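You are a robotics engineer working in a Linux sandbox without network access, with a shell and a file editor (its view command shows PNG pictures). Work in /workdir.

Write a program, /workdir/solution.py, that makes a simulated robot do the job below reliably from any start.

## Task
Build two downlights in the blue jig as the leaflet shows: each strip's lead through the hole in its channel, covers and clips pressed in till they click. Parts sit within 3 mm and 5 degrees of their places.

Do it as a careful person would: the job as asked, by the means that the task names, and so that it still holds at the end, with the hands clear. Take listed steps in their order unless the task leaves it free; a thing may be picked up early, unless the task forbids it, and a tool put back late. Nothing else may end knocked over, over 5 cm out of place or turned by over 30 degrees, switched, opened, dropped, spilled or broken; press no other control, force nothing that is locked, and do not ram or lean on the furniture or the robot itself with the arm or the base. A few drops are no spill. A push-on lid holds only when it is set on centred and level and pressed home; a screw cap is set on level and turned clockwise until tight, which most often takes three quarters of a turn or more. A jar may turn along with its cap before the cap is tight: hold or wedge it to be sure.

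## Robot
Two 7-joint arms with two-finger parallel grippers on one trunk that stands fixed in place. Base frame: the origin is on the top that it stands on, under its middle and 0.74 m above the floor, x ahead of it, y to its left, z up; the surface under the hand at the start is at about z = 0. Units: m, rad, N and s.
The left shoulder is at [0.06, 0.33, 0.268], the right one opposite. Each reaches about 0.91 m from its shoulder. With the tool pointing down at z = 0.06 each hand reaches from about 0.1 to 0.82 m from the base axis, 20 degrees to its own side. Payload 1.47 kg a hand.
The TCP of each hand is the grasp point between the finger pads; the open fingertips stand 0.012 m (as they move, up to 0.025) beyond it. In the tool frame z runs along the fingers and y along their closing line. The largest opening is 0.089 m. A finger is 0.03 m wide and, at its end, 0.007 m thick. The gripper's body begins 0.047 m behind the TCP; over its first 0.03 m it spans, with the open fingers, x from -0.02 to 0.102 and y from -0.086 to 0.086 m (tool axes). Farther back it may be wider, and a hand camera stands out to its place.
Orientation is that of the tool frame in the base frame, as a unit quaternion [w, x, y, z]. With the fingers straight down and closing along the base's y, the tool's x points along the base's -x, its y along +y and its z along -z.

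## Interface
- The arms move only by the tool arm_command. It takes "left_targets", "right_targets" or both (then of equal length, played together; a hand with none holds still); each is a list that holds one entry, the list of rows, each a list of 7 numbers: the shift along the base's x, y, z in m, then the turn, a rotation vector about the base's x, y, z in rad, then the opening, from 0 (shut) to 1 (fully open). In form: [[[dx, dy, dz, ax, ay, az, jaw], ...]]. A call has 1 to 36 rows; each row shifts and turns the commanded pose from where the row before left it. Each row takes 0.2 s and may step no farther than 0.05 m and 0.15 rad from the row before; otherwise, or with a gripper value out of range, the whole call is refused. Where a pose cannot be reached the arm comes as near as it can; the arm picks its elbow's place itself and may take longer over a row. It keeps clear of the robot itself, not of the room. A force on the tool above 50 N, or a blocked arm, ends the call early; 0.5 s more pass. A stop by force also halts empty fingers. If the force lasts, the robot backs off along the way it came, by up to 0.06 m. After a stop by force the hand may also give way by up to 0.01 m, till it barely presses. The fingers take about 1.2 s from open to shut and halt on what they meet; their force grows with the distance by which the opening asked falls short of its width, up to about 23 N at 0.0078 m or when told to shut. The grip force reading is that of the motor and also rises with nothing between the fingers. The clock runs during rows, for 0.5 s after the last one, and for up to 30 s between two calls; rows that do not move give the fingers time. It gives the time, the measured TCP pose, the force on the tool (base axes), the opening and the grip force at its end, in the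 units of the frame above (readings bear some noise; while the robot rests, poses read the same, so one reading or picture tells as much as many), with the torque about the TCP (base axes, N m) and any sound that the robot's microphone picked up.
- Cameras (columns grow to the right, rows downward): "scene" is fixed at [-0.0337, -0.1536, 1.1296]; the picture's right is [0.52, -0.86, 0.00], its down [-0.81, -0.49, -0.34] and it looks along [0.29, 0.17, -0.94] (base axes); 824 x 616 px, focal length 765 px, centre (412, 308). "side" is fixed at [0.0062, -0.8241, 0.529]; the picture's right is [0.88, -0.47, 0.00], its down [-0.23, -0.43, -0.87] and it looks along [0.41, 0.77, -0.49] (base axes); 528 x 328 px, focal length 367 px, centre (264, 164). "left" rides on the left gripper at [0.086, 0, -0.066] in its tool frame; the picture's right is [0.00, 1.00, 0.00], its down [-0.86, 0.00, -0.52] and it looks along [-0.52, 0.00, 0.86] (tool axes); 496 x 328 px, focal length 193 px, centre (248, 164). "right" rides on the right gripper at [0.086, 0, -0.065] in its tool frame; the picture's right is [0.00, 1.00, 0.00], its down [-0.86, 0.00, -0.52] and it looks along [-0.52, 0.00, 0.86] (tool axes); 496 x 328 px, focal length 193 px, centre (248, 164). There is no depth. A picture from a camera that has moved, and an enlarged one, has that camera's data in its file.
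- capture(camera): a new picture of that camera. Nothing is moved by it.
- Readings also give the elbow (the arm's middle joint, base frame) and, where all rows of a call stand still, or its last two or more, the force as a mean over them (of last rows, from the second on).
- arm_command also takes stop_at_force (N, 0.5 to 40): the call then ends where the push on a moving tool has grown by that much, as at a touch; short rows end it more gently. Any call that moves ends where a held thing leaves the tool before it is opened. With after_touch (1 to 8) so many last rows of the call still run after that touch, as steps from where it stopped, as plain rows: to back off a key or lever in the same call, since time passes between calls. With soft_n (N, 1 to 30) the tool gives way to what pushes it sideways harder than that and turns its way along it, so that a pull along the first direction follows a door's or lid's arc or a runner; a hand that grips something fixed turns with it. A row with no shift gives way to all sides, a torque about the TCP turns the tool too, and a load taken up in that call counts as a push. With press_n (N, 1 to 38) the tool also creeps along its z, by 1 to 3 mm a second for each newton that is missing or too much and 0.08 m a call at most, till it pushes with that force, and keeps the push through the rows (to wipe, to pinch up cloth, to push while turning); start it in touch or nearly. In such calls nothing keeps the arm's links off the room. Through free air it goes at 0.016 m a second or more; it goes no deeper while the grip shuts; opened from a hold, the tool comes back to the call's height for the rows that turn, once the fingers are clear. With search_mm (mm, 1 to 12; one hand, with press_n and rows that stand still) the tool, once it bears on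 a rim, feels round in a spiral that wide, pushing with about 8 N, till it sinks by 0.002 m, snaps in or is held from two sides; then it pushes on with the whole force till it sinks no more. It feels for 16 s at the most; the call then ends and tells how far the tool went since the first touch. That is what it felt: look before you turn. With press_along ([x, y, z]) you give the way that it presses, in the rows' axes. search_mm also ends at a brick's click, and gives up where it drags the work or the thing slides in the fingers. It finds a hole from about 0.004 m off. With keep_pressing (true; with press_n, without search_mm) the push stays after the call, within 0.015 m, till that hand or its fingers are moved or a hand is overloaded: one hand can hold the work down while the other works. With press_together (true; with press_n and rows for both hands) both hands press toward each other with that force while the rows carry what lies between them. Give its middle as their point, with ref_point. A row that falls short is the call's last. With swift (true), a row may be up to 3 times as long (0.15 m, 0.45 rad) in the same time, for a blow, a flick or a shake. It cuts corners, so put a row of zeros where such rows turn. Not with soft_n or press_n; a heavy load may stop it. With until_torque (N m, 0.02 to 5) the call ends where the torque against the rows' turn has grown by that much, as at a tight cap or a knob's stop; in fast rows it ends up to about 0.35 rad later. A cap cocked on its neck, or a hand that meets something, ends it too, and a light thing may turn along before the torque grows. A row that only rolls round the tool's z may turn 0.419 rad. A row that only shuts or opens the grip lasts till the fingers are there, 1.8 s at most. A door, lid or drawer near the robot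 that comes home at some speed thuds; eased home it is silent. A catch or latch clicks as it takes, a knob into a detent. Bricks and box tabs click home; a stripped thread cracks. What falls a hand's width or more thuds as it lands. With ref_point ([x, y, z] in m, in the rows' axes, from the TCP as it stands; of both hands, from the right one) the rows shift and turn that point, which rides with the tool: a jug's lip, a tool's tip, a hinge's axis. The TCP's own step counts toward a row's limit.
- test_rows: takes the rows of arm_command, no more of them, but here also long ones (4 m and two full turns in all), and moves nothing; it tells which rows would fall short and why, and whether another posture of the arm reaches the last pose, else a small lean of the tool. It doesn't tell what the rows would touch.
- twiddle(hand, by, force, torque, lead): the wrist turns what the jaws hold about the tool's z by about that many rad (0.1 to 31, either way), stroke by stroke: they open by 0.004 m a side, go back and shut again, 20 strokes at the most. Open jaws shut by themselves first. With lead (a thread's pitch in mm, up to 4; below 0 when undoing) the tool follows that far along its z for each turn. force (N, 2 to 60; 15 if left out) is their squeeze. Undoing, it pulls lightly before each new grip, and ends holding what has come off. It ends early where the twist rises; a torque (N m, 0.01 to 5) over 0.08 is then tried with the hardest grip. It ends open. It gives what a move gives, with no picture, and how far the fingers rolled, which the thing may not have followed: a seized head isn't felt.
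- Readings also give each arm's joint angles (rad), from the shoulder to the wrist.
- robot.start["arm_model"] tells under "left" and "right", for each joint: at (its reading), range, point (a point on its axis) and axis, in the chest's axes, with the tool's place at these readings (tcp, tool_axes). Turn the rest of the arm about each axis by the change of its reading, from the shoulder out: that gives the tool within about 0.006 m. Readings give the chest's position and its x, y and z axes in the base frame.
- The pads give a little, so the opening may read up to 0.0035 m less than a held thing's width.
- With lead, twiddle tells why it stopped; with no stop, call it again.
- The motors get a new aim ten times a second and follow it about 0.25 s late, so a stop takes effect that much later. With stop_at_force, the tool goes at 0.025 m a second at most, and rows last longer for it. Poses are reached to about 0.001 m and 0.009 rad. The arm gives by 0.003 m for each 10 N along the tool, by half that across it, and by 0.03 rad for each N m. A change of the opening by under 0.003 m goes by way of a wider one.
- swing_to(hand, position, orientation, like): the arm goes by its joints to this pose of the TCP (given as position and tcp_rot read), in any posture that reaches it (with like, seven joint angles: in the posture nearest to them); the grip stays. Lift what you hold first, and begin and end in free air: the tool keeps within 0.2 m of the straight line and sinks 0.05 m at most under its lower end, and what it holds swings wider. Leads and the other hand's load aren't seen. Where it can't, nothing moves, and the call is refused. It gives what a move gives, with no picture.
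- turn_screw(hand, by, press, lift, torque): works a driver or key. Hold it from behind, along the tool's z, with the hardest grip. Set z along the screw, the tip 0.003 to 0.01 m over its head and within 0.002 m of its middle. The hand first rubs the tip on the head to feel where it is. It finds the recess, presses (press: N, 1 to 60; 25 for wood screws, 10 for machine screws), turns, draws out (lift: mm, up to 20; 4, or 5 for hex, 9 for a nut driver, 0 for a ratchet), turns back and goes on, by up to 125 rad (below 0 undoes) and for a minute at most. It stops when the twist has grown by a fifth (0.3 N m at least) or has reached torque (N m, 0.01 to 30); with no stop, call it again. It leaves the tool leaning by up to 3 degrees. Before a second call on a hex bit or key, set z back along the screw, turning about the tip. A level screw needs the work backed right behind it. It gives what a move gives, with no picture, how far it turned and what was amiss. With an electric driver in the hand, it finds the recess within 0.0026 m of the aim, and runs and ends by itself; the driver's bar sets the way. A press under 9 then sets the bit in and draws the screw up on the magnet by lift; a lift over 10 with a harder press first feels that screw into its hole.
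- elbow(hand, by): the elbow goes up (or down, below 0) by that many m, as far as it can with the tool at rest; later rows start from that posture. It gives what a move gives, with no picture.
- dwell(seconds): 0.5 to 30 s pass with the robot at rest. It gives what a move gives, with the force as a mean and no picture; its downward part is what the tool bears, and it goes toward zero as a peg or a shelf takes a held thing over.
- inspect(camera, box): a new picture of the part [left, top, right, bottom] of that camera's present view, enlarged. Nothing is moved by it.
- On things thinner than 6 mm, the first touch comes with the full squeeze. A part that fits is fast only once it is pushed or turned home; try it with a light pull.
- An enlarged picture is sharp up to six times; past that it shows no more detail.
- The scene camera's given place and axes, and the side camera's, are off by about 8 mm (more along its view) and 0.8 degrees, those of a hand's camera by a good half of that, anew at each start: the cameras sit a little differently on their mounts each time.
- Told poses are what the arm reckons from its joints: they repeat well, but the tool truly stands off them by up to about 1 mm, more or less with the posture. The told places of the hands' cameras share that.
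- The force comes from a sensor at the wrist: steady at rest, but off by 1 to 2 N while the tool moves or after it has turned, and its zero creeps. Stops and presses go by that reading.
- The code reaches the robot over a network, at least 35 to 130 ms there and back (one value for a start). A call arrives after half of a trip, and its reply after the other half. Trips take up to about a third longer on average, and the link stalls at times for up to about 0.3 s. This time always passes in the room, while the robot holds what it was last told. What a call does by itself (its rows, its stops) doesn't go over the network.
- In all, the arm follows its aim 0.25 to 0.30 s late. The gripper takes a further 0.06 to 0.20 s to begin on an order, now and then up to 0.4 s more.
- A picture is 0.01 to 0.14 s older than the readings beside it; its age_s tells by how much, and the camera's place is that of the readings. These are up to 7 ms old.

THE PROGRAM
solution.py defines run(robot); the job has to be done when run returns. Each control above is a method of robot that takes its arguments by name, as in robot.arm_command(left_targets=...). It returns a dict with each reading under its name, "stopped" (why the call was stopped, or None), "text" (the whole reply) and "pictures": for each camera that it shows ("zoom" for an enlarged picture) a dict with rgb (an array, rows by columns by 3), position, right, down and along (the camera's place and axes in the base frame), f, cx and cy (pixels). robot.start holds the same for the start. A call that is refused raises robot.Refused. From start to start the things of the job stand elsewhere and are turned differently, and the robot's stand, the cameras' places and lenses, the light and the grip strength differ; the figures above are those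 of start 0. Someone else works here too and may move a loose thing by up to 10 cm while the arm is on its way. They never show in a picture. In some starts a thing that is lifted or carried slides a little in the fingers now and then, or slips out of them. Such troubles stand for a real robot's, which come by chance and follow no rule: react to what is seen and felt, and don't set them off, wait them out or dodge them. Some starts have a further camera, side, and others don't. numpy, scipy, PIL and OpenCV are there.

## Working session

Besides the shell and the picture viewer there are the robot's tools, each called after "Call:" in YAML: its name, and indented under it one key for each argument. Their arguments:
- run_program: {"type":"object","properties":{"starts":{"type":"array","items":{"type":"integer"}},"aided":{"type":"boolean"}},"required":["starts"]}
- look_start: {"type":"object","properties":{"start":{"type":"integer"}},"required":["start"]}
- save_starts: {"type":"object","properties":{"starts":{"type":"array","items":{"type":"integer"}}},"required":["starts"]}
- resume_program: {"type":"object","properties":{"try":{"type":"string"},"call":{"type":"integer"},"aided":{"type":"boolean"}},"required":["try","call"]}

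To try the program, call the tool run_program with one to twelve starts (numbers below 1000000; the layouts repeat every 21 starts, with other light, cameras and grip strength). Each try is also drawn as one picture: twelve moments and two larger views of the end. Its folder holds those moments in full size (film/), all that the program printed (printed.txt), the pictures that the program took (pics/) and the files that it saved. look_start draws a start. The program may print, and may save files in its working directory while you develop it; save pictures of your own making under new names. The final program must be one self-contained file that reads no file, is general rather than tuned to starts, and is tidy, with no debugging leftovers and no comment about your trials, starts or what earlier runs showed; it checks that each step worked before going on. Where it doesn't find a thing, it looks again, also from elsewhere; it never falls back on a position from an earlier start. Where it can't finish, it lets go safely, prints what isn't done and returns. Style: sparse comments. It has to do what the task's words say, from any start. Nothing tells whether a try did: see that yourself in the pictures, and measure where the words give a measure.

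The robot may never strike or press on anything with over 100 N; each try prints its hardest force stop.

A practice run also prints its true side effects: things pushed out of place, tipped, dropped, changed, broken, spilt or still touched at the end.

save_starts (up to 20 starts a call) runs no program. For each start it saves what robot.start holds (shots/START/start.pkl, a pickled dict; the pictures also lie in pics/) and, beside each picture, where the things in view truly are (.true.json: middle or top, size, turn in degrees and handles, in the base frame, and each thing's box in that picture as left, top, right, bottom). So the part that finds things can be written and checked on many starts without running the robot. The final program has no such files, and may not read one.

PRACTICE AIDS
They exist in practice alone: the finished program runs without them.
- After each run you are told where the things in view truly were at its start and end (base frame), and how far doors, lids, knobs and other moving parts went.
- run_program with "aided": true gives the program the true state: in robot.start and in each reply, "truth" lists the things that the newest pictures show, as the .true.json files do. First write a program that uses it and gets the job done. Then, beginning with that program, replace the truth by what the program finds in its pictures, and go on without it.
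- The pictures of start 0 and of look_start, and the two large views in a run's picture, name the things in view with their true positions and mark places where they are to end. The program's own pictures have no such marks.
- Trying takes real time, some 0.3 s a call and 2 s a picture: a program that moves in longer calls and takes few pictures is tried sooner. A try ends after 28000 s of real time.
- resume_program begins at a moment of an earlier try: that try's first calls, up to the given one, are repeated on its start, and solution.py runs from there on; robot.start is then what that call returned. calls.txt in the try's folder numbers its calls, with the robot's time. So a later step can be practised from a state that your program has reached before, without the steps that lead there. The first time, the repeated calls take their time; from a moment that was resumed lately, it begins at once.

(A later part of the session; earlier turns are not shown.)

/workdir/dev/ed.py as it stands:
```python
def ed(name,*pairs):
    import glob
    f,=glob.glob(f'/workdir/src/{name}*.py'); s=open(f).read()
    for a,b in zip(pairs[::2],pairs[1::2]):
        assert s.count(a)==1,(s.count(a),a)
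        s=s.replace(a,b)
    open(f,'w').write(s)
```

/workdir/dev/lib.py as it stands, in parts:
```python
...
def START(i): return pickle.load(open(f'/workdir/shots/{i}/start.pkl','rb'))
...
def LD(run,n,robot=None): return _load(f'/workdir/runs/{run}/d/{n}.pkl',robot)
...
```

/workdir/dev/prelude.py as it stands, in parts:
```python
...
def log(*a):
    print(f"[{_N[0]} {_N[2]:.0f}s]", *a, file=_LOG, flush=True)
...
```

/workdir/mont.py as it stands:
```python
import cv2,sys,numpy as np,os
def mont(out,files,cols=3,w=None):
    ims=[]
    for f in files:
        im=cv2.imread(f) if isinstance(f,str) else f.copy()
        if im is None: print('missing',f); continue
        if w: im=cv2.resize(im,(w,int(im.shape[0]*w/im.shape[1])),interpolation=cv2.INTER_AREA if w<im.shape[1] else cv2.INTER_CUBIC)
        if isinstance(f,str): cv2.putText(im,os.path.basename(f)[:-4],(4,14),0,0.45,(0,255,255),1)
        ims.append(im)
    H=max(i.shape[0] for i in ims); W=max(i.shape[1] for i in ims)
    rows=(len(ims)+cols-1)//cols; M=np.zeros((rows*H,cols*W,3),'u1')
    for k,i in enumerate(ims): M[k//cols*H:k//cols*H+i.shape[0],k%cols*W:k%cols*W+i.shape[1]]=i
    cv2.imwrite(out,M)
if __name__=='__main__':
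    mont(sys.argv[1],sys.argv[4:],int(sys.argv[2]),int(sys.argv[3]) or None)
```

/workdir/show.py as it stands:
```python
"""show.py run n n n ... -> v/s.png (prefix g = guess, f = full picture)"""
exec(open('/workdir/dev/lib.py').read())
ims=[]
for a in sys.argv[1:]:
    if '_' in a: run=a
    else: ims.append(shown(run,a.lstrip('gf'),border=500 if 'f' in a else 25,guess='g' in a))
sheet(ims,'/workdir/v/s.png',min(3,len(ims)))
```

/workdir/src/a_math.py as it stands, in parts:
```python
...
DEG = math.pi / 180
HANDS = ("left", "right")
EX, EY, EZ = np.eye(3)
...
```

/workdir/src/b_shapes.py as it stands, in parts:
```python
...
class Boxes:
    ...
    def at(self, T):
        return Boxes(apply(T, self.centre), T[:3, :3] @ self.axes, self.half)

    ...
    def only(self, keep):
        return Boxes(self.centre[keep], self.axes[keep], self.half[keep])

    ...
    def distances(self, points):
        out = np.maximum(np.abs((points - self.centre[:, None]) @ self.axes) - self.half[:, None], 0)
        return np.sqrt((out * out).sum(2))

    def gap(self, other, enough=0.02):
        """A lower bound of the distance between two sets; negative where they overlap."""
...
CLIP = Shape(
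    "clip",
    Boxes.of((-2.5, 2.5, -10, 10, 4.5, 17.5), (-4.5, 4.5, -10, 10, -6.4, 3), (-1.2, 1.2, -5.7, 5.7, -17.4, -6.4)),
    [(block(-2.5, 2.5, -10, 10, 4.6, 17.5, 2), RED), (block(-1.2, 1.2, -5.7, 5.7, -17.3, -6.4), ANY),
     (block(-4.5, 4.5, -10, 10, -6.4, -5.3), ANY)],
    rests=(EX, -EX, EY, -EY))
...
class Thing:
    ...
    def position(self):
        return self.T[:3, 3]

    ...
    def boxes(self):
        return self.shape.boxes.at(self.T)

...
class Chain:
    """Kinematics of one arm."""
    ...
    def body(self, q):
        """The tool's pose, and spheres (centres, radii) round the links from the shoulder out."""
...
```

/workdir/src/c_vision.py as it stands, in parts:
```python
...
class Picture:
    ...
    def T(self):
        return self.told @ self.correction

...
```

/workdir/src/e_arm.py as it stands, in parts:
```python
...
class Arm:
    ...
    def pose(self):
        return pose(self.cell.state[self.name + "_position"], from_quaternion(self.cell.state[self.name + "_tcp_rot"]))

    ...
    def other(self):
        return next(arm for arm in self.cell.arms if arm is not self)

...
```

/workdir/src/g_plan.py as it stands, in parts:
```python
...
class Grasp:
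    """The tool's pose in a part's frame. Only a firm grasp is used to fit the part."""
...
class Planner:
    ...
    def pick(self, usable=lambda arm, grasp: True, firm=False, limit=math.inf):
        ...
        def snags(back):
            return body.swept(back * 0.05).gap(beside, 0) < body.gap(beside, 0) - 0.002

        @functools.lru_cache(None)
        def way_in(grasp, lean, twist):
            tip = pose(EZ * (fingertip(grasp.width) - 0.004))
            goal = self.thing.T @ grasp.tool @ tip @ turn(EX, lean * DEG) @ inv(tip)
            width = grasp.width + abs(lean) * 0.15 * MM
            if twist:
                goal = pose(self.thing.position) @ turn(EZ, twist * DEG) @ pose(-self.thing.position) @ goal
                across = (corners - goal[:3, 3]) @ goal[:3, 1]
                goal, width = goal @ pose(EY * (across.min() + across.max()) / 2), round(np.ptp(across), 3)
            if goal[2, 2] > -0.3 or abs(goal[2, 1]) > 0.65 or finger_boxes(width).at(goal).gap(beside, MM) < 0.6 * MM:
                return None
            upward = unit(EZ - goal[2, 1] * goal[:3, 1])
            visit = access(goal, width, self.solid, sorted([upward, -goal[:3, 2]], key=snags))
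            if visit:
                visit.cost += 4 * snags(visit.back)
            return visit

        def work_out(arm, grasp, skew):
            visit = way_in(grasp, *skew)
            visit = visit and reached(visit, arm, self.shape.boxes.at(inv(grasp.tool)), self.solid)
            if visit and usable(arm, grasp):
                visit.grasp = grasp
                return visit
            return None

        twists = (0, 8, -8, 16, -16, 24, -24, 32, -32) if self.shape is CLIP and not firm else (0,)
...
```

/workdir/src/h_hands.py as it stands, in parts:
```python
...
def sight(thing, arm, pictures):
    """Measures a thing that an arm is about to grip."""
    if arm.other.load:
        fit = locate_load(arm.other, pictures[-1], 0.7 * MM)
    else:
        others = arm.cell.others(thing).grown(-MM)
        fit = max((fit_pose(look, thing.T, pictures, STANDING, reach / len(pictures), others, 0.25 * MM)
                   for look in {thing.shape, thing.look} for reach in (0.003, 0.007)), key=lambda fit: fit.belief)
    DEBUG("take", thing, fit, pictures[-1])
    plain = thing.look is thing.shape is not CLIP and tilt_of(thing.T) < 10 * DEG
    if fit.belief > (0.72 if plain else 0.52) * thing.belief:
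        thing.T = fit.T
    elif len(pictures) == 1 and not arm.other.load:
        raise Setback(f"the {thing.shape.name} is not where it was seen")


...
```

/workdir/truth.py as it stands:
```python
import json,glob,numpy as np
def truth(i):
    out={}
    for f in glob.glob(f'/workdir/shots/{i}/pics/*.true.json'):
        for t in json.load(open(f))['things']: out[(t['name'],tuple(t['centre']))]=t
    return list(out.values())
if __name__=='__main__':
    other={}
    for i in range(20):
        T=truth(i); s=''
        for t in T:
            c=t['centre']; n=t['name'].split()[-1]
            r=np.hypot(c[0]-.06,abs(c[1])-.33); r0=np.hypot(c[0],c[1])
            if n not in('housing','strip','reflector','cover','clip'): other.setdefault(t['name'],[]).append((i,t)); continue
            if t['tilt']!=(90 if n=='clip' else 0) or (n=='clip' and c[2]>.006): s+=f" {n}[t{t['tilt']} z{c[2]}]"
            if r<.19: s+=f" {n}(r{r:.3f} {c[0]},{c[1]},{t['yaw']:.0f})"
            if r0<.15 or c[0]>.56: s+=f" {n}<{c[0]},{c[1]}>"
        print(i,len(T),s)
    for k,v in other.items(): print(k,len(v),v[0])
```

```bash
cd /workdir && grep -H SETBACK runs/013*/log.txt | sed 's/runs.013_start//; s/.log.txt:/ /' | cut -c1-110; cat lg.sh; for r in 31 40; do grep -B9 "did not get to the housing" runs/013_start$r/log.txt | cut -c1-190 | grep -v dwell; done
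```

```text
22 [140 140s] SETBACK the clip is not seen where it was set down
22 [582 775s] SETBACK the fingers did not get to the clip
24 [225 284s] SETBACK the housing is not where it was seen
24 [605 830s] SETBACK the clip slipped out of its grip
24 [678 958s] SETBACK the clip slipped out of its grip
24 [713 1014s] SETBACK the left arm found no way
24 [829 1270s] SETBACK the left arm found no way
24 [891 1380s] SETBACK the fingers did not shut on the clip
29 [147 151s] SETBACK the strip is not seen where it was set down
29 [286 290s] SETBACK the housing slipped out of its grip
29 [411 456s] SETBACK the strip is not where it was seen
29 [447 483s] SETBACK the strip is not where it was seen
29 [487 520s] SETBACK the fingers did not shut on the strip
29 [601 604s] SETBACK no strip can be taken
29 [680 656s] SETBACK no strip can be taken
29 [756 703s] SETBACK no strip can be taken
29 [835 759s] SETBACK no strip can be taken
29 [913 808s] SETBACK no strip can be taken
29     DEBUG("SETBACK", setback)
29     if _N[3] >= MAX_SETBACKS: raise RuntimeError("enough setbacks")
31 [205 236s] SETBACK the fingers did not get to the housing
34 [201 224s] SETBACK the strip slipped out of its grip
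34 [450 438s] SETBACK no strip can be taken
34 [530 491s] SETBACK no strip can be taken
34 [606 544s] SETBACK no strip can be taken
34 [686 594s] SETBACK no strip can be taken
34 [772 667s] SETBACK no strip can be taken
34 [865 752s] SETBACK no strip can be taken
34 [946 809s] SETBACK no strip can be taken
34 [1033 882s] SETBACK the fingers did not shut on the strip
34 [1139 967s] SETBACK no strip can be taken
34     DEBUG("SETBACK", setback)
34     if _N[3] >= MAX_SETBACKS: raise RuntimeError("enough setbacks")
35 [145 153s] SETBACK the strip is not seen where it was set down
35 [764 1017s] SETBACK no way to set the clip down
35 [771 1041s] SETBACK the left arm found no way
35 [838 1153s] SETBACK the fingers did not get to the clip
39 [421 574s] SETBACK the fingers did not shut on the reflector
39 [461 631s] SETBACK the fingers did not shut on the reflector
40 [205 249s] SETBACK the fingers did not get to the housing
40 [555 709s] SETBACK the cover slipped out of its grip
40 [785 1061s] SETBACK no way to set the clip down
42 [154 168s] SETBACK the strip is not seen where it was set down
42 [223 260s] SETBACK the strip is not seen where it was set down
42 [627 805s] SETBACK the reflector slipped out of its grip
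42 [766 917s] SETBACK the reflector did not go home
42 [848 999s] SETBACK the reflector slipped out of its grip
42 [889 1043s] SETBACK the reflector is not where it was seen
42 [1078 1218s] SETBACK the reflector did not go home
42 [1260 1382s] SETBACK the reflector did not go home
42 [1536 1629s] SETBACK no reflector can be taken
42 [1622 1688s] SETBACK no reflector can be taken
42     DEBUG("SETBACK", setback)
42     if _N[3] >= MAX_SETBACKS: raise RuntimeError("enough setbacks")
51 [241 294s] SETBACK the strip slipped out of its grip
51 [568 618s] SETBACK no strip can be taken
51 [648 674s] SETBACK no strip can be taken
51 [728 727s] SETBACK no strip can be taken
51 [810 776s] SETBACK no strip can be taken
51 [898 848s] SETBACK no strip can be taken
51 [990 928s] SETBACK no strip can be taken
51 [1080 1006s] SETBACK no strip can be taken
51 [1161 1057s] SETBACK no strip can be taken
51 [1252 1127s] SETBACK no strip can be taken
51     DEBUG("SETBACK", setback)
51     if _N[3] >= MAX_SETBACKS: raise RuntimeError("enough setbacks")
#!/bin/bash
# lg.sh run [from to] : without range, only plans and setbacks
f=/workdir/runs/$1/log.txt
if [ -z "$2" ]; then grep -E 'PLAN|SETBACK|HEARD.*thud|END|missing' $f | sed -E 's/ +/ /g; s/ at \[.*//; s/ open [0-9]+//' | cut -c1-130
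else awk -v a=$2 -v b=$3 '{n=substr($1,2)+0} n>=a && n<=b' $f | sed -E "s/ +/ /g; s/'stop_at_force': /F/; s/'rows': //; s/ the force on the tool changed by as much as//; s/ \. arm_c//; s/[{}']//g" | if [ -z "$4" ]; then sed -E 's/ q=.*//'; else cat; fi | sed -E "s, n [0-9]+ , ,; s,F \[ ?-?0\.[0-9]? +-?0\.[0-9]? +-?0\.[0-9]? ?\] ,," | cut -c1-150; fi
[196 221s] placed #21 clip bel 1.00 sup 1.00 n 101 d=[ 0.3 -0.6  0. ] r=[ 0.   0.  -0.4] [ 320.3 -448.6    4.5] yaw 105.5 tilt 90.0
[196 221s] PLAN housing [174.4 482.7  -0.1] yaw 152.6 tilt 0.0 left cost 0.7 width 20 open 34 tooltilt 0 at [ 0.   0.  62.1]
[197 224s]   . swing r  [ 270.9 -542.   360.1] F [-0.2  0.  -0.3] w 48.8  q=-0.76,-0.60,-0.02,2.20,-0.01,1.54,0.02
[199 227s]   . swing l  [174.8 482.4 176.4] F [-1.7 -1.4  3.5] w 88.7  q=-0.02,-1.42,-0.71,2.89,-0.70,1.61,-0.66
[201 230s]   . arm_c l {'rows': '1 [0. 0. 0.] jaw 34.0'} [174.7 482.6 176.6] F [-1.7 -1.5  3.5] w 34.0  
[202 230s] take #22 housing bel 1.00 sup 1.00 n 312 d=[-0.1 -0.1  0. ] r=[-0.  -0.   0.1] [174.3 482.7  -0.1] yaw 152.7 tilt 0.0
[203 234s]   . arm_c l {'stop_at_force': 8, 'rows': '21 [ -0.4   0.1 -91.6] jaw 34.0'} [174.8 482.4  86. ] F [-0.2 -0.2 -0.2] w 34.0  q=-0.14,-1.36,-1.04,3.08,-1.03,1.39,-0.67
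[204 234s] take #23 housing bel 0.56 sup 0.56 n 564 d=[ 0. -0.  0.] r=[-0. -0.  0.] [174.3 482.6  -0.1] yaw 152.7 tilt 0.0
[205 236s]   . arm_c l {'stop_at_force': 3.5, 'rows': '8 [ -0.5   0.3 -24. ] jaw 34.0'} [174.1 483.   72.6] F [-0.3  0.   1. ] w 34.4 STOP row 6 ( the force on the tool changed by as much as
[205 236s] SETBACK the fingers did not get to the housing
[196 235s]   . swing r  [372.7  64.3 275.7] F [ 0.  -0.1  0.1] w 48.3  q=0.85,0.12,0.07,1.76,-0.03,1.31,0.37
[197 236s]   . swing r  [240.9   8.4 150.9] F [0.  0.2 0.1] w 48.3  q=0.95,0.16,0.17,2.05,-0.08,1.37,0.54
[198 238s]   . swing r  [234.7 208.9 226.6] F [0.1 0.  0.2] w 48.3  q=1.23,0.33,0.03,1.62,-0.01,1.19,0.21
[199 239s]   . swing r  [235.2 279.3 176.8] F [ 0.2  0.5 -0.1] w 48.3  q=1.29,0.61,0.01,1.33,-0.01,1.20,0.24
[201 242s]   . arm_c r {'rows': '1 [0. 0. 0.] jaw 34.0'} [234.4 279.9 177. ] F [0.1 0.2 0. ] w 33.6  
[202 242s] take #22 housing bel 1.00 sup 1.00 n 308 d=[-1.  -0.1 -0. ] r=[ 0. -0.  0.] [233.6 279.7  -0. ] yaw 60.9 tilt 0.0
[203 247s]   . arm_c r {'stop_at_force': 8, 'rows': '21 [ -0.8  -0.2 -91.9] jaw 34.0'} [234.5 280.2  85.9] F [-0.2  0.  -0.1] w 33.6  q=1.28,0.71,0.02,1.45,-0.01,0.99,0.23
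[204 247s] take #23 housing bel 0.55 sup 0.56 n 563 d=[ 0.  0. -0.] r=[ 0. -0.  0.] [233.6 279.7  -0. ] yaw 60.9 tilt 0.0
[205 249s]   . arm_c r {'stop_at_force': 3.5, 'rows': '8 [ -0.9  -0.5 -23.9] jaw 34.0'} [234.  280.   72.4] F [0.  0.4 0.8] w 33.6 STOP row 7 ( the force on the tool changed by as much as  
[205 249s] SETBACK the fingers did not get to the housing
```

```bash
cd /workdir && grep -H " take #" runs/01[235]*/log.txt | awk '$7<0.7' | sed 's/runs.//; s/_start/ /; s/.log.txt:/ /; s/ \+/ /g' | sed -E 's/ sup [0-9.]+//; s/\] \[.*yaw [-0-9.]+//' | cut -c1-110 | head -50;  ./lg.sh 013_start39 410 422;  ./lg.sh 013_start39 448 462 | grep -v swing
```

```text
012 21 [467 518s] take #26 clip bel 0.64 n 85 d=[ 1.6 0.1 -3.4] r=[ 1.1 -20.1 -0.4 tilt 90.0
012 21 [559 601s] take #29 clip bel 0.21 n 76 d=[ 2.4 -4.7 -0.5] r=[ 36.8 -15.2 -8.3 tilt 90.0
012 21 [748 768s] take #35 clip bel 0.67 n 91 d=[ 0.7 0.2 -3.6] r=[ -3.4 -20.3 0.3 tilt 90.0
012 26 [289 355s] take #54 strip bel 0.62 n 180 d=[-0.3 -2.3 -1. ] r=[-0. 0. 0.1 tilt 82.0
012 26 [397 456s] take #60 strip bel 0.23 n 116 d=[ 0.2 0.1 -0.9] r=[ 0. 0. -0. tilt 44.9
012 26 [399 459s] take #61 strip bel 0.31 n 114 d=[ 0. -0. 0.] r=[-0. -0.1 0.  tilt 44.8
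012 26 [852 1187s] take #177 clip bel 0.14 n 120 d=[33.1 8.5 44.5] r=[ 7.5 -22.7 -13.9 tilt 68.4
012 28 [160 174s] take #10 clip bel 0.62 n 60 d=[-18. -9. -28.5] r=[ -0.2 -20.6 4.5 tilt 110.6
012 28 [349 400s] take #24 strip bel 0.55 n 167 d=[ 0.3 -0.8 -0. ] r=[-0. 0. -0. tilt 82.0
012 28 [832 1086s] take #161 clip bel 0.60 n 105 d=[-2.9 2.7 -8.8] r=[ 4.9 3.6 -0.2 tilt 83.9
012 30 [225 251s] take #7 clip bel 0.64 n 78 d=[-0.8 -0.1 -2.7] r=[-2.2 9.2 0.7 tilt 99.4
012 30 [255 290s] take #9 clip bel 0.60 n 76 d=[-0.2 0.1 -2.3] r=[-2. 10. 0.5 tilt 100.2
012 30 [444 551s] take #58 strip bel 0.69 n 158 d=[-0.7 -1.3 -1.9] r=[-2.8 0.8 0.8 tilt 82.4
012 33 [376 501s] take #59 housing bel 0.56 n 564 d=[ 0. 0. -0.] r=[0. 0. 0. tilt 0.0
013 24 [225 284s] take #30 housing bel 0.09 n 324 d=[6.7 4.4 0. ] r=[ 0. -0. 2.9 tilt 0.0
013 29 [411 456s] take #53 strip bel 0.04 n 115 d=[ 0.4 0.6 -0. ] r=[0. 0. 0.4 tilt 88.4
013 29 [447 483s] take #55 strip bel 0.08 n 116 d=[-0.2 2.4 0. ] r=[ -0. -0. -10. tilt 84.9
013 29 [482 511s] take #57 strip bel 0.43 n 122 d=[-4.3 0.6 0. ] r=[ 0. -0. -1.8 tilt 134.8
013 29 [484 515s] take #58 strip bel 0.45 n 223 d=[-0.3 0.1 -0. ] r=[ 0. 0. -0. tilt 134.8
013 31 [204 234s] take #23 housing bel 0.56 n 564 d=[ 0. -0. 0.] r=[-0. -0. 0. tilt 0.0
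013 34 [1028 874s] take #55 strip bel 0.56 n 116 d=[-3.3 -0.5 -0. ] r=[-0. 0. -0.2 tilt 82.2
013 34 [1030 878s] take #56 strip bel 0.30 n 230 d=[ 0. -0. -0.] r=[ 0. -0. -0. tilt 82.2
013 40 [204 247s] take #23 housing bel 0.55 n 563 d=[ 0. 0. -0.] r=[ 0. -0. 0. tilt 0.0
013 42 [889 1043s] take #116 reflector bel 0.01 n 206 d=[ 1. -3.3 -0. ] r=[-0. -0. 0.3 tilt 4.9
015 43 [690 711s] take #55 reflector bel 0.06 n 211 d=[-1.3 -0.7 0. ] r=[-0. 0. -0.5 tilt 0.0
015 46 [319 323s] take #14 cover bel 0.05 n 111 d=[ 1.4 -6.1 -0. ] r=[ 0. -0. -5.4 tilt 0.0
015 46 [352 346s] take #15 strip bel 0.40 n 139 d=[ 4. -1. 0.] r=[ 0. 0. -2.5 tilt 0.0
015 46 [487 483s] take #22 strip bel 0.13 n 137 d=[-2.2 -2.3 -0. ] r=[ 0. -0. 1.3 tilt 0.0
015 48 [593 720s] take #52 reflector bel 0.10 n 206 d=[-1.1 -0.2 -0. ] r=[-0. -0. 0.8 tilt 0.0
015 48 [653 794s] take #55 reflector bel 0.12 n 208 d=[-1.5 -0.5 0. ] r=[0. 0. 3.5 tilt 0.0
015 55 [371 378s] take #30 reflector bel 0.23 n 209 d=[-0.4 -2.3 -0. ] r=[-0. -0. -1.6 tilt 0.0
015 55 [413 418s] take #32 cover bel 0.49 n 227 d=[ 0. -0. 0.] r=[0. 0. 0. tilt 0.0
015 55 [492 490s] take #36 reflector bel 0.13 n 208 d=[1.1 1.1 0. ] r=[-0. -0. 1.8 tilt 0.0
015 55 [621 621s] take #43 reflector bel 0.23 n 209 d=[ 0.7 -2.1 0. ] r=[-0. 0. -1.6 tilt 0.0
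015 55 [664 660s] take #44 cover bel 0.01 n 111 d=[-0.5 -1.5 0. ] r=[-0. -0. -1.6 tilt 0.0
[410 556s] l F8, 4 [-0.5 0.6 19.3] jaw 45.0 [329.6 210.3 123.8] w 44.3 
[411 557s] l 4 [-0.2 -0.8 39.9] jaw 45.0 [329.5 209.5 162.8] w 44.3 
[412 557s] placed #93 reflector bel 0.79 sup 0.85 d=[-0.2 0.7 -0. ] r=[ 0. -0. -0.2] [329.3 210.1 77.1] yaw 179.6 tilt 0.1
[412 557s] PLAN reflector [301.4 -3.9 21.5] yaw 171.8 tilt 0.0 left cost 2.5 width 31 open 47 tooltilt 16 at [ 0. 0. 18.7]
[413 560s] . swing l [296.9 -40.8 151.2] w 44.3
[415 564s] l 1 [0. 0. 0.] jaw 47.4 [295.5 -41.4 151.3] w 47.7 
[416 564s] take #94 reflector bel 1.00 sup 1.00 d=[ 0.1 0.3 -0. ] r=[-0. -0. 0.1] [301.6 -3.6 21.5] yaw 171.9 tilt 0.0
[417 568s] l F8, 21 [ 4.4 26.1 -90.6] jaw 47.4 [299.9 -14.7 60. ] w 47.7
[418 568s] take #95 reflector bel 1.00 sup 1.00 d=[ 0. -0.1 -0. ] r=[-0. -0. -0.] [301.6 -3.7 21.5] yaw 171.9 tilt 0.0
[419 571s] l F3.5, 8 [ 0.9 5.3 -20.6] jaw 47.4 [300.5 -8.8 39.6] w 47.7 
[420 573s] l 1 [0. 0. 0.] jaw 0.0 [300.6 -9. 39.5] w 1.7 
[421 574s] l 1 [0. 0. 0.] jaw 47.4 [300.6 -9. 39.5] w 46.8 
[421 574s] SETBACK the fingers did not shut on the reflector
[422 580s] l F16, 26 [ -3.8 -31.8 111.7] jaw 47.4 [295.8 -40.3 152.3] w 46.8
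[449 606s] update #96 3 pictures
[449 606s] PLAN reflector [304. 13.5 21.5] yaw 172.0 tilt 0.0 left cost 3.6 width 31 open 42 tooltilt 16 at [-15. 0. 18.7]
[455 620s] l 1 [0. 0. 0.] jaw 42.4 [313.5 -26.4 151.5] w 42.0 
[456 620s] take #97 reflector bel 1.00 sup 1.00 d=[ 0.4 0.6 -0. ] r=[-0. -0. -0.1] [304.4 14.1 21.5] yaw 171.9 tilt 0.0
[457 624s] l F8, 21 [ 4.1 26.7 -90.8] jaw 42.4 [317.2 0.4 59.9] w 42.0
[458 624s] take #98 reflector bel 1.00 sup 1.00 d=[-0.1 -0.1 -0. ] r=[-0. -0. 0.] [304.3 14. 21.5] yaw 171.9 tilt 0.0
[459 627s] l F3.5, 8 [ 1.2 5.8 -20.5] jaw 42.4 [318.7 6.1 39.3] w 42.0 
[460 628s] l 1 [0. 0. 0.] jaw 0.0 [317.3 1. 40.3] F [-2.8 -8.8 -0.1] w 5.3 
[461 631s] l 1 [0. 0. 0.] jaw 42.4 [317.4 0.2 40.7] w 42.0 
[461 631s] SETBACK the fingers did not shut on the reflector
[462 637s] l F16, 25 [ -2.7 -25.3 110.7] jaw 42.4 [316.2 -19. 149.6] w 42.0
```

```bash
cd /workdir && cat > /tmp/e1.py <<'EOF'
exec(open('/workdir/dev/ed.py').read())
ed('h_','''    elif len(pictures) == 1 and not arm.other.load:''','''    elif (plain or len(pictures) == 1) and not arm.other.load:''')
ed('g_','''        def way_in(grasp, lean, twist):
''','''        def way_in(grasp, lean, twist):
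            deeper = 0 if self.shape is CLIP else 0.45 * grasp.width * math.sin(abs(lean) * DEG)
            grasp = Grasp(grasp.tool @ pose(EZ * deeper), grasp.width, grasp.cost, grasp.firm)
''','''                visit.cost += 4 * snags(visit.back)
''','''                visit.grasp, visit.cost = grasp, visit.cost + 4 * snags(visit.back)
''','''            if visit and usable(arm, grasp):
                visit.grasp = grasp
                return visit
            return None
''','''            return visit if visit and usable(arm, grasp) else None
''')
EOF
python3 /tmp/e1.py; ./lg.sh 013_start22 574 582 | grep -v swing; echo; ./lg.sh 013_start24 592 605 | grep -v swing; echo;  ./lg.sh 013_start24 668 678| grep -v swing; echo; ./lg.sh 013_start24 705 713 q;  ./lg.sh 013_start24 824 829 q; ./lg.sh 013_start24 880 891 | grep -v swing
```

```text
[578 768s] r 1 [0. 0. 0.] jaw 34.0 [193.7 129.3 141.7] w 34.0 
[579 768s] take #143 clip bel 0.97 sup 0.91 d=[ 0.4 0.8 -0. ] r=[-0. 0. -0.3] [199.2 106.6 4.5] yaw 134.1 tilt 90.0
[580 773s] r F8, 22 [ 0.7 0.8 -95.6] jaw 34.0 [193.7 129. 46.1] w 34.0
[581 773s] take #144 clip bel 0.86 sup 0.87 d=[ 0.1 -0.6 -0. ] r=[0. 0. 0.1] [199.3 106. 4.5] yaw -67.4 tilt 90.0
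[582 775s] r F3.5, 7 [ 0.8 0.5 -19.5] jaw 34.0 [194.6 130.6 33.9] w 34.0 STOP row 6 ( 
[582 775s] SETBACK the fingers did not get to the clip

[593 809s] l 1 [0. 0. 0.] jaw 34.0 [139.3 45.6 141.7] w 33.5 
[594 809s] take #144 clip bel 0.98 sup 0.94 d=[ 0.1 0.2 -0. ] r=[ 0. 0. -0.] [139.7 45.4 4.5] yaw 131.2 tilt 90.0
[595 814s] l F8, 22 [ 0.4 -0.2 -95.6] jaw 34.0 [139.7 45.3 45.2] w 33.5
[596 814s] take #145 clip bel 0.99 sup 0.96 d=[ 0.3 -0.2 -0. ] r=[ 0. -0. -0.1] [140. 45.2 4.5] yaw 23.5 tilt 90.0
[597 817s] l F3.5, 7 [ 0.3 -0.1 -18.6] jaw 34.0 [139.9 44.9 26.5] w 33.5 
[598 818s] l 1 [0. 0. 0.] jaw 0.0 [139.8 45.3 26.7] w 19.9 
[599 820s] l F10, 4 [ 0.2 -0.1 19.9] jaw 0.0 [139.9 45. 46.9] w 19.9 
[600 822s] l 7 [-0.4 0.2 94.7] jaw 0.0 [139.2 45.3 141.5] w 19.9
[601 822s] load #146 clip bel 0.91 sup 0.89 tool d=[-0. -0.3 -0.1] r=[ 0. -0.1 -0. ] 
[604 825s] load #147 clip bel 0.91 sup 0.84 tool d=[-0.2 -0. -0.2] r=[ 0. -0. -0.1] 
[605 830s] l F8, 22 [ 0.4 -0.2 -99.4] jaw 0.0 [199.7 -35.7 43.7] w 0.0 STOP row 21 the held thing left the tool; the commanded
[605 830s] SETBACK the clip slipped out of its grip

[668 914s] placed #156 clip bel 1.00 sup 0.99 d=[0.3 0.6 0. ] r=[-0. 0. 0.2] [412.1 235.4 56.2] yaw 0.1 tilt 0.2
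[668 914s] PLAN clip [178.5 252.8 4.5] yaw -79.2 tilt 90.0 left cost 2.1 width 20 open 40 tooltilt 48 at [-25.5 0. 15.9]
[671 946s] l 1 [0. 0. 0.] jaw 40.0 [181.2 237.2 144.8] F [-0.6 -1.1 -1. ] w 40.6 
[672 946s] take #157 clip bel 0.97 sup 0.90 d=[-0.3 -0.4 -0. ] r=[0. 0. 0.1] [178.2 252.5 4.5] yaw -96.0 tilt 90.0
[673 951s] l F8, 22 [ -0.6 -0.6 -95.1] jaw 40.0 [180.9 236.9 49.1] w 40.6
[674 951s] take #158 clip bel 0.98 sup 0.95 d=[-0. 0. -0.] r=[0. 0. 0.] [178.2 252.5 4.5] yaw 117.3 tilt 90.0
[675 953s] l F3.5, 7 [ -0.3 -0.2 -19.1] jaw 40.0 [181. 237.5 30.5] w 40.6 
[676 955s] l 1 [0. 0. 0.] jaw 0.0 [181.1 237.5 30.4] w 20.3 
[677 956s] l F10, 4 [-0.5 -0.8 19.6] jaw 0.0 [180.6 236.1 49.5] w 20.3 
[678 958s] l 7 [ 0.3 0.9 95.5] jaw 0.0 [180.9 236.7 145.5] w 0.0 STOP row 7 ( the held thing left the tool; the commanded
[678 958s] SETBACK the clip slipped out of its grip

[710 979s] update #159 3 pictures
[710 979s] PLAN clip [ 99. 187.1 4.5] yaw 161.2 tilt 90.0 left cost 2.4 width 20 open 40 tooltilt 48 at [-25.5 0. 11.9]
[711 1011s] . swing l [154.2 205.1 250.7] w 88.9 q=1.47,-0.68,0.13,2.64,-0.37,1.82,2.02
[711 1011s] REFUSED swing_to it found no way there; nothing moved to q=2.16,-0.81,0.30,3.04,-0.39,1.48,2.43
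[712 1012s] . swing l [154.1 205.1 301.4] w 88.9 q=1.45,-0.70,0.15,2.51,-0.38,1.95,1.95
[712 1012s] REFUSED swing_to it found no way there; nothing moved to q=2.16,-0.81,0.30,3.04,-0.39,1.48,2.43
[713 1014s] . swing l [153.9 204.8 351.2] w 88.9 q=1.45,-0.69,0.14,2.37,-0.41,2.07,1.89
[713 1014s] REFUSED swing_to it found no way there; nothing moved to q=2.16,-0.81,0.30,3.04,-0.39,1.48,2.43
[713 1014s] SETBACK the left arm found no way
[824 1264s] l 1 [0. 0. 0.] jaw 0.0 [148.2 56. 29.4] w 19.9 
[825 1265s] l F10, 4 [-0.2 0.3 19.4] jaw 0.0 [147.9 56.9 48. ] w 19.9 
[826 1268s] l 7 [ 0.1 -0.9 95.8] jaw 0.0 [148.2 55.2 143.9] w 19.9 q=1.18,-0.38,0.03,2.65,0.09,1.03,0.36
[827 1268s] load #183 clip bel 0.96 sup 0.87 tool d=[ 0.1 -0.2 0. ] r=[ 0. -0.1 0. ] 
[827 1268s] REFUSED swing_to it found no way there; nothing moved to q=0.33,-0.46,-0.10,2.95,1.51,1.06,-2.47
[828 1269s] . swing l [148.7 55.7 193.7] w 19.9 q=1.17,-0.46,0.04,2.56,0.09,1.21,0.37
[828 1269s] REFUSED swing_to it found no way there; nothing moved to q=0.33,-0.46,-0.10,2.95,1.51,1.06,-2.47
[829 1270s] . swing l [149.1 55.7 243.1] w 19.9 q=1.16,-0.50,0.04,2.44,0.09,1.36,0.38
[829 1270s] REFUSED swing_to it found no way there; nothing moved to q=0.33,-0.46,-0.10,2.95,1.51,1.06,-2.47
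[829 1270s] SETBACK the left arm found no way
[882 1366s] l 6 [ -2.7 -55.5 -23.3] jaw 0.0 [298.8 28.2 152.1] F [ 0.6 -1.3 -0.8] w 12.1
[885 1372s] r 1 [0. 0. 0.] jaw 34.0 [303.4 -20.9 253.1] w 33.5 
[886 1372s] take #188 clip bel 1.00 sup 1.00 d=[-0.3 0.3 0.3] r=[-0.2 0.1 0.1] [299. -0. 169.6] yaw 88.5 tilt 12.7
[887 1374s] r F8, 8 [ -2.1 13.1 -25.8] jaw 34.0 [301.4 -8.6 227.5] w 33.5 
[888 1374s] take #189 clip bel 0.99 sup 0.97 d=[-0. -0.1 0. ] r=[-0.1 0. 0. ] [299. -0.1 169.6] yaw 88.5 tilt 12.6
[889 1377s] r F3.5, 11 [ -1. 15. -27.4] jaw 34.0 [300.7 7. 200.4] w 33.5 
[890 1378s] r 1 [0. 0. 0.] jaw 0.0 [300.3 7.8 200. ] w 0.0 STOP row 1 ( the held thing left the tool; the commanded 
[891 1380s] r 1 [0. 0. 0.] jaw 34.0 [300.3 7.8 199.9] w 33.9 
[891 1380s] SETBACK the fingers did not shut on the clip
```

```bash
cd /workdir && ./lg.sh 013_start35 752 771 q | grep -v "F8\|take"; echo; ./lg.sh 013_start35 828 838 | grep -v swing; echo; ./lg.sh 013_start40 774 785 | grep -v "swing\|F8\|take"; python3 show.py 013_start22 143 144; cp v/s.png v/a.png;  python3 show.py 013_start24 188 189; python3 -c "
import cv2,numpy as np
a,b=cv2.imread('v/a.png'),cv2.imread('v/s.png'); h=300
cv2.imwrite('v/s.png',np.hstack([cv2.resize(x[:,:960],None,fx=h/len(x),fy=h/len(x))[:h] for x in (a,b)]))"
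```

```text
[753 998s] l 7 [ 0.3 0. 95.3] jaw 34.0 [301.7 -60.1 144.2] w 34.3 q=0.82,0.07,0.19,2.21,-0.00,0.86,-2.13
[754 998s] placed #158 clip bel 0.88 sup 0.83 d=[-1.1 -0.9 0. ] r=[-0. 0. -0.4] [298.9 -60.9 4.5] yaw 83.0 tilt 90.0
[754 998s] PLAN clip [298.9 -60.9 4.5] yaw 83.0 tilt 90.0 left cost 0.4 width 20 open 34 tooltilt 55 at [24.3 0. 15.4]
[755 1004s] . swing l [314.6 -60.3 143.8] F [ 0.1 -0.4 -1.4] w 34.3 q=0.66,0.66,0.05,1.51,0.54,1.76,-2.56
[760 1012s] l F3.5, 7 [ -0.6 -0.1 -18.5] jaw 34.0 [314.2 -60.7 29.2] w 34.3 
[761 1013s] l 1 [0. 0. 0.] jaw 0.0 [313.2 -61.4 29.1] w 19.9 
[762 1015s] l F10, 4 [ 0.4 0.4 19.7] jaw 0.0 [313.8 -60.7 49.3] w 19.9 
[763 1017s] l 7 [ 0.5 -0.3 94.5] jaw 0.0 [313.9 -60.8 143.6] w 19.9 q=0.63,0.66,0.08,1.52,0.53,1.75,-2.55
[764 1017s] load #161 clip bel 0.98 sup 0.94 tool d=[-0.1 -0.2 -0.2] r=[-0. 0. 0.] 
[764 1017s] SETBACK no way to set the clip down
[766 1023s] . swing l [314. -61.3 194.1] w 19.9 q=0.62,0.60,0.10,1.48,0.53,1.84,-2.49
[766 1023s] REFUSED swing_to it found no way there; nothing moved to q=1.21,0.89,-0.00,1.10,-0.33,2.06,2.77
[767 1024s] . swing l [313.7 -60.8 245. ] w 19.9 q=0.59,0.55,0.12,1.41,0.55,1.94,-2.43
[767 1024s] REFUSED swing_to it found no way there; nothing moved to q=1.21,0.89,-0.00,1.10,-0.33,2.06,2.77
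[768 1025s] . swing l [314.1 -60.1 295.3] w 19.9 q=0.58,0.53,0.14,1.31,0.57,2.04,-2.36
[768 1025s] REFUSED swing_to it found no way there; nothing moved to q=1.21,0.89,-0.00,1.10,-0.33,2.06,2.77
[769 1036s] l F3.5, 36 [ 0. 0. -264.8] jaw 0.0 [314.3 -60.4 29.2] F [-0.3 0.3 1.9] w 19.9 q=0.63,0.86,0.10,1.52,0.50,1.57,-2.64
[770 1037s] l 1 [0. 0. 0.] jaw 33.9 [314. -60.3 28. ] w 34.3 
[771 1041s] l 16 [ 0.1 0.2 267.3] jaw 33.9 [313.7 -60.2 295.4] w 34.3 q=0.56,0.53,0.16,1.31,0.56,2.04,-2.35
[771 1041s] SETBACK the left arm found no way

[828 1109s] l 1 [0. 0. 0.] jaw 34.0 [434. 233.8 82.6] w 34.1 
[829 1110s] l F8, 5 [-0.4 0.3 20.1] jaw 34.0 [433.6 234.4 102.9] w 34.1 
[830 1112s] l 5 [-0.3 0.2 56. ] jaw 34.0 [433.1 235.1 158.7] w 34.1
[831 1112s] placed #170 clip bel 0.97 sup 0.92 d=[-0.7 -0.2 0. ] r=[-0. -0. -0.5] [411.3 233.7 56.5] yaw 178.9 tilt 0.0
[831 1112s] PLAN clip [197.6 160.4 4.5] yaw -121.4 tilt 90.0 left cost 2.8 width 20 open 32 tooltilt 10 at [-24.3 0. -17.4]
[834 1146s] l 1 [0. 0. 0.] jaw 32.0 [201.1 177.1 143.7] F [-0.1 1. 1. ] w 31.9 
[835 1146s] take #171 clip bel 0.98 sup 0.95 d=[-0. 0.6 -0. ] r=[ 0. 0. -0.1] [197.6 160.9 4.5] yaw -123.6 tilt 90.0
[836 1152s] l F8, 22 [ 0.3 0.8 -95.2] jaw 32.0 [201.2 177.4 48. ] w 31.9
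[837 1152s] take #172 clip bel 0.97 sup 0.90 d=[0. 0.1 0. ] r=[ 0. 0. -0.] [197.6 161.1 4.5] yaw -143.1 tilt 90.0
[838 1153s] l F3.5, 7 [ 0.2 0.7 -19.2] jaw 32.0 [201.1 178.2 37.1] F [-0.8 0.4 1.2] w 31.9 STOP row 6 ( 
[838 1153s] SETBACK the fingers did not get to the clip

[778 1050s] r F3.5, 10 [ 7.8 11.3 -24.7] jaw 34.0 [297.7 -1.4 198.7] w 34.4 
[779 1052s] r 1 [0. 0. 0.] jaw 0.0 [297.4 -1.3 198.7] F [-1. 0.5 0.2] w 19.9 
[780 1053s] l 1 [0. 0. 0.] jaw 32.0 [313.4 23.3 162.9] w 31.9 
[781 1055s] l 6 [25.9 48.7 22.8] jaw 32.0 [338.4 72.5 185.9] w 31.9
[785 1061s] load #184 clip bel 0.78 sup 0.83 tool d=[ 0.1 0.2 -0.1] r=[-0.1 0.1 0.1] 
[785 1061s] SETBACK no way to set the clip down
```

View /workdir/v/s.png

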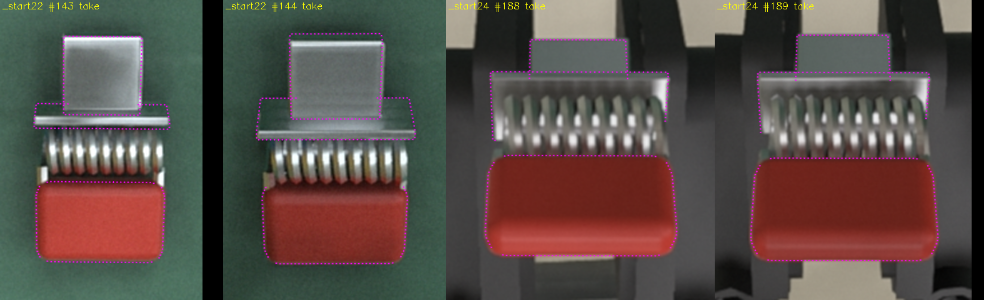

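```bash
cd /workdir && grep -A60 "did not get to the clip" runs/013_start22/log.txt runs/013_start35/log.txt | grep PLAN | cut -c1-120; grep -H REFUSED runs/01[345]*/log.txt | sed 's/runs.//; s/_start/ /; s/.log.txt:/ /; s/ \+/ /g; s/REFUSED swing_to//; s/\[[0-9]* [0-9]*s\]//' | uniq -c | cut -c1-170 | head -40; cat dev/t_refused.py | head -20 | cut -c1-200; sed -n '/^class Chain/,$p' src/b_shapes.py
```

```text
runs/013_start22/log.txt-[613 802s] PLAN clip [198.4 105.9   4.5] yaw -88.9 tilt 90.0 left cost 2.6 width 20 open 34 too
runs/013_start22/log.txt-[635 854s] PLAN clip [160.2  40.5   4.5] yaw -46.8 tilt 90.0 left cost 0.4 width 20 open 34 too
runs/013_start22/log.txt-[659 893s] PLAN clip [518.6 226.6   4.5] yaw 146.9 tilt 90.0 left cost 2.8 width 20 open 40 too
runs/013_start35/log.txt-[870 1179s] PLAN clip [197.5 160.7   4.5] yaw -112.8 tilt 90.0 right cost 2.8 width 20 open 29 
      3 013 24   it found no way there; nothing moved to q=2.16,-0.81,0.30,3.04,-0.39,1.48,2.43
      3 013 24   it found no way there; nothing moved to q=0.33,-0.46,-0.10,2.95,1.51,1.06,-2.47
      3 013 34   it found no way there; nothing moved to q=-1.00,-1.14,-0.57,2.70,0.14,1.78,-2.01
      3 013 34   it found no way there; nothing moved to q=1.81,-0.89,0.02,2.66,-0.38,1.95,2.59
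      3 013 35   it found no way there; nothing moved to q=1.21,0.89,-0.00,1.10,-0.33,2.06,2.77
      1 013 39   it found no way there; nothing moved to q=0.91,-0.45,-0.33,2.67,-0.57,1.12,-0.10
      1 013 39   it found no way there; nothing moved to q=0.28,-0.39,-0.08,2.89,1.44,1.13,-2.40
      3 013 42   it found no way there; nothing moved to q=1.83,-1.81,0.09,2.82,-0.49,2.20,1.46
      3 013 51   it found no way there; nothing moved to q=1.36,-0.86,0.02,2.64,-0.36,1.96,2.58
      3 013 51   it found no way there; nothing moved to q=-0.55,-1.09,-0.58,2.67,0.13,1.79,-2.01
      3 013 51   it found no way there; nothing moved to q=2.09,-1.68,0.09,2.80,-0.46,2.28,1.76
      3 014 55   it found no way there; nothing moved to q=2.31,-1.75,0.10,2.82,-0.50,2.28,1.78
      3 015 55   it found no way there; nothing moved to q=2.31,-1.75,0.10,2.82,-0.50,2.28,1.78
exec(open('dev/lib.py').read())
import re, glob, pickle, os
st = pickle.load(open('shots/0/start.pkl','rb')) if os.path.exists('shots/0/start.pkl') else None
ch = {n[0]: Chain(st, n) for n in HANDS}
rows=[]
for f in sorted(glob.glob('runs/012*/log.txt')):
    q={}; jaw={'l':88,'r':88}; last='l'
    for l in open(f):
        m=re.search(r'\. (swing|arm_c) ([lr]) ',l)
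        qq=re.search(r'q=([-\d.,]+)',l)
        qq=np.array(eval(qq.group(1))) if qq else None
        ref='REFUSED' in l
        if m: last=m.group(2)
        if m and m.group(1)=='arm_c': jaw[last]=float(re.search(r'jaw ([\d.]+)',l).group(1))
        if (ref or (m and m.group(1)=='swing')) and last in q:
            a,b=q[last],qq; c=ch[last]
            Ts=[c.forward(a+s*(b-a))[0] for s in np.linspace(0,1,21)]
            P=np.array([T[:3,3] for T in Ts]); S=np.linspace(0,1,21)[:,None]
            stray=np.linalg.norm(P-P[0]-S*(P[-1]-P[0]),axis=1).max(); sink=min(P[0,2],P[-1,2])-P[:,2].min()
            rv=rotvec(Ts[-1][:3,:3]@Ts[0][:3,:3].T)
class Chain:
    """Kinematics of one arm."""

    def __init__(self, start, hand):
        model = start["arm_model"][hand]
        chest = pose(start["chest position"], rot(rotvec(np.array(start["chest axes"]).T)))
        self.at = np.array(model["at"])
        margin = np.array([0.15, 0.1, 0.15, 0.06, 0.15, 0.12, 0.2])
        self.low, self.high = np.array(model["range"]).T + [margin, -margin]
        self.low[5], self.high[5] = 0.12, 2.4  # the wrist neither flips nor folds
        points = apply(chest, model["point"])
        self.axes = np.array([unit(chest[:3, :3] @ a) for a in model["axis"]])
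        self.lines = np.array([[[*point, 1], [*axis, 0]] for point, axis in zip(points, self.axes)]).transpose(0, 2, 1)
        self.twists = np.zeros((7, 4, 4))
        for twist, point, axis in zip(self.twists, points, self.axes):
            twist[:3] = cross(axis, np.array([EX, EY, EZ, -point])).T
        u, _, v = np.linalg.svd(np.array(model["tool_axes"]).T)
        self.tool = chest @ pose(model["tcp"], u @ v)
        self.shoulder = points[0]

    def forward(self, q):
        """The tool's pose, and a point on each joint's axis and its direction."""
        change = (q - self.at)[:, None, None]
        links = np.eye(4) + np.sin(change) * self.twists + (1 - np.cos(change)) * (self.twists @ self.twists)
        for span in (1, 2, 4):
            links[span:] = links[:-span] @ links[span:]
        lines = links[:, :3] @ self.lines
        return links[6] @ self.tool, lines[..., 0], lines[..., 1]

    def solve(self, goal, q, swivel=None):
        """Joint angles for a tool pose, from q on; swivel is the wished roll of the upper arm."""
        q = np.clip(q, self.low, self.high)
        last = math.inf
        for i in range(30):
            T, points, axes = self.forward(q)
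            error = np.concatenate([goal[:3, 3] - T[:3, 3], 0.3 * rotvec(goal[:3, :3] @ T[:3, :3].T)])
            pull = np.zeros(7)
            if swivel is not None and i < 5:
                pull[2] = swivel - q[2]
            elif norm(error) < 5e-4:
                return q
            elif i > 7 and norm(error) > 0.93 * last:
                break
            last = norm(error)
            J = np.vstack([cross(axes, T[:3, 3] - points).T, 0.3 * axes.T])
            for _ in range(2):
                step = pull + J.T @ np.linalg.solve(J @ J.T + 2e-4 * np.eye(6), error - J @ pull)
                stuck = ((q <= self.low) & (step < 0)) | ((q >= self.high) & (step > 0))
                if not stuck.any():
                    break
                J[:, stuck] = 0
            q = np.clip(q + step * min(1, 0.6 / (np.abs(step).max() + 1e-9)), self.low, self.high)
        return None

    def postures(self, goal):
        """Postures that reach a tool pose, the plain elbow-up one first."""
        wrist = goal[:3, 3] - 0.247 * goal[:3, 2] - self.shoulder
        if norm(wrist) > 0.715:
            return
        bearing = math.atan2(wrist[1], wrist[0]) * self.axes[0, 2]
        for swivel, roll in ((0, 0), (0, 1.3), (0, -1.3), (0.7, 0), (-0.7, 0), (1.4, 0), (-1.4, 0), (0, 2.7), (0, -2.7)):
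            q = np.array([bearing - swivel, -0.3, swivel, 2.3, roll, 1.1, 0])
            T, _, axes = self.forward(q)
            M = T[:3, :3].T @ goal[:3, :3]
            q[6] = math.atan2(M[1, 0] - M[0, 1], M[0, 0] + M[1, 1]) * (axes[6] @ T[:3, 2])
            q = self.solve(goal, q, swivel)
            if q is not None and q[3] > 0.65:
                yield q

    def stages(self, a, b):
        """Splits a swing into parts in which the tool keeps near a straight line."""
        shares = np.linspace(0, 1, 7)[:, None]
        path = np.array([self.forward(q)[0][:3, 3] for q in a + shares * (b - a)])
        stray = np.linalg.norm(path - path[0] - shares * (path[-1] - path[0]), axis=1).max()
        if stray < 0.14 and path[:, 2].min() > path[[0, -1], 2].min() - 0.03:
            return [b]
        return self.stages(a, (a + b) / 2) + self.stages((a + b) / 2, b)

    def body(self, q):
        """The tool's pose, and spheres (centres, radii) round the links from the shoulder out."""
        T, p, a = self.forward(q)
        upper, fore = p[2] - p[1], a[4] * np.sign(a[4] @ (p[3] - p[4]))
        shoulder, elbow, wrist = a[[1, 3, 5]] * [[1], [-1], [-1]] * self.axes[0, 2]
        spheres = [(p[1], 0.064), (p[1] + 0.09 * shoulder, 0.064), (p[1] + 0.09 * shoulder + 0.3 * upper, 0.058),
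                   (p[1] + 0.5 * upper + 0.03 * shoulder, 0.064), (p[1] + 0.75 * upper, 0.056),
                   (p[3], 0.058), (p[3] + 0.08 * elbow, 0.058), (p[4] + 0.29 * fore + 0.07 * elbow, 0.058),
                   (p[4] + 0.25 * fore + 0.01 * elbow, 0.056), (p[4] + 0.17 * fore, 0.052),
                   (p[4] + 0.11 * fore + 0.04 * wrist, 0.046), (p[4] + 0.05 * fore + 0.06 * wrist, 0.038),
                   (p[4] + 0.04 * wrist, 0.046), (p[4] - 0.005 * wrist, 0.05)]
        spheres += [(T[:3, 3] - back * T[:3, 2], 0.046) for back in (0.26, 0.215, 0.17)]
        return T, np.array([s[0] for s in spheres]), np.array([s[1] for s in spheres])
```

```bash
cd /workdir && cat > /tmp/t.py <<'EOF'
exec(open('/workdir/dev/lib.py').read())
import re
for run,n,z,h in (('013_start22',144,.0339,'right'),('013_start35',172,.0371,'left')):
    d=LD(run,n); p=d['picture']; s=int(run[-2:])
    L=open(f'runs/{run}/log.txt').read().split('\n'); i=[k for k,l in enumerate(L) if f'take #{n} ' in l][0]
    q=np.array(eval(re.search(r'q=([-\d.,]+)',L[i-1]).group(1))); ch=Chain(START(s%21),h); T,c,r=ch.body(q); print(q,T[:3,3],T[:3,0],T[:3,2])
    B=p.screen; k=len(B.centre)//2; B=B.only(np.arange(k)+(k if (h==HANDS[1]) else 0)); B=B.at(pose(EZ*-0.012))
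    for t in d['things']:
        g=[B.only([j]).gap(t.boxes,.03) for j in range(k)]
        if min(g)<.02: print(' ',t.shape.name,t.position.round(3),np.argmin(g),round(min(g)*1000,1))
        g=(t.boxes.distances(c-[0,0,.012])-r).min(0)[3:]
        if g.min()<.03: print('  link',t.shape.name,g.argmin()+3,round(g.min()*1000))
EOF
python3 /tmp/t.py; grep -n "582\]\|^582" runs/013_start22/calls.txt | cut -c1-100; grep "^\[582" runs/013_start22/log.txt | cut -c1-330
```

```text
[ 1.23  0.32  0.06  2.21 -0.03  0.61  2.68] [0.1922 0.1301 0.0473] [ 0.2007 -0.9796 -0.003 ] [-0.001   0.0029 -1.    ]
  housing [0.331 0.105 0.031] 9 7.7
  reflector [0.332 0.13  0.077] 9 18.6
  cover [0.332 0.131 0.086] 9 15.8
  clip [0.249 0.105 0.057] 4 6.7
[ 0.89 -0.47  0.04  3.06 -0.19  0.66 -0.74] [0.2031 0.1749 0.0495] [-0.2441 -0.9554 -0.1663] [ 0.0472  0.1596 -0.9861]
  jig [ 0.329  0.169 -0.   ] 1 15.6
  housing [0.33  0.235 0.03 ] 4 11.1
  housing [0.331 0.106 0.03 ] 9 7.1
  reflector [0.33  0.13  0.077] 9 18.5
  cover [0.33  0.131 0.086] 9 14.4
  cover [0.33  0.209 0.086] 4 18.3
582:582 775.1 s arm_command
[582 775s]   . arm_c r {'stop_at_force': 3.5, 'rows': '7 [  0.8   0.5 -19.5] jaw 34.0'} [194.6 130.6  33.9] F [-0.2 -0.2 -0.3] w 34.0 STOP row 6 ( the force on the tool changed by as much as  
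[582 775s] SETBACK the fingers did not get to the clip
```

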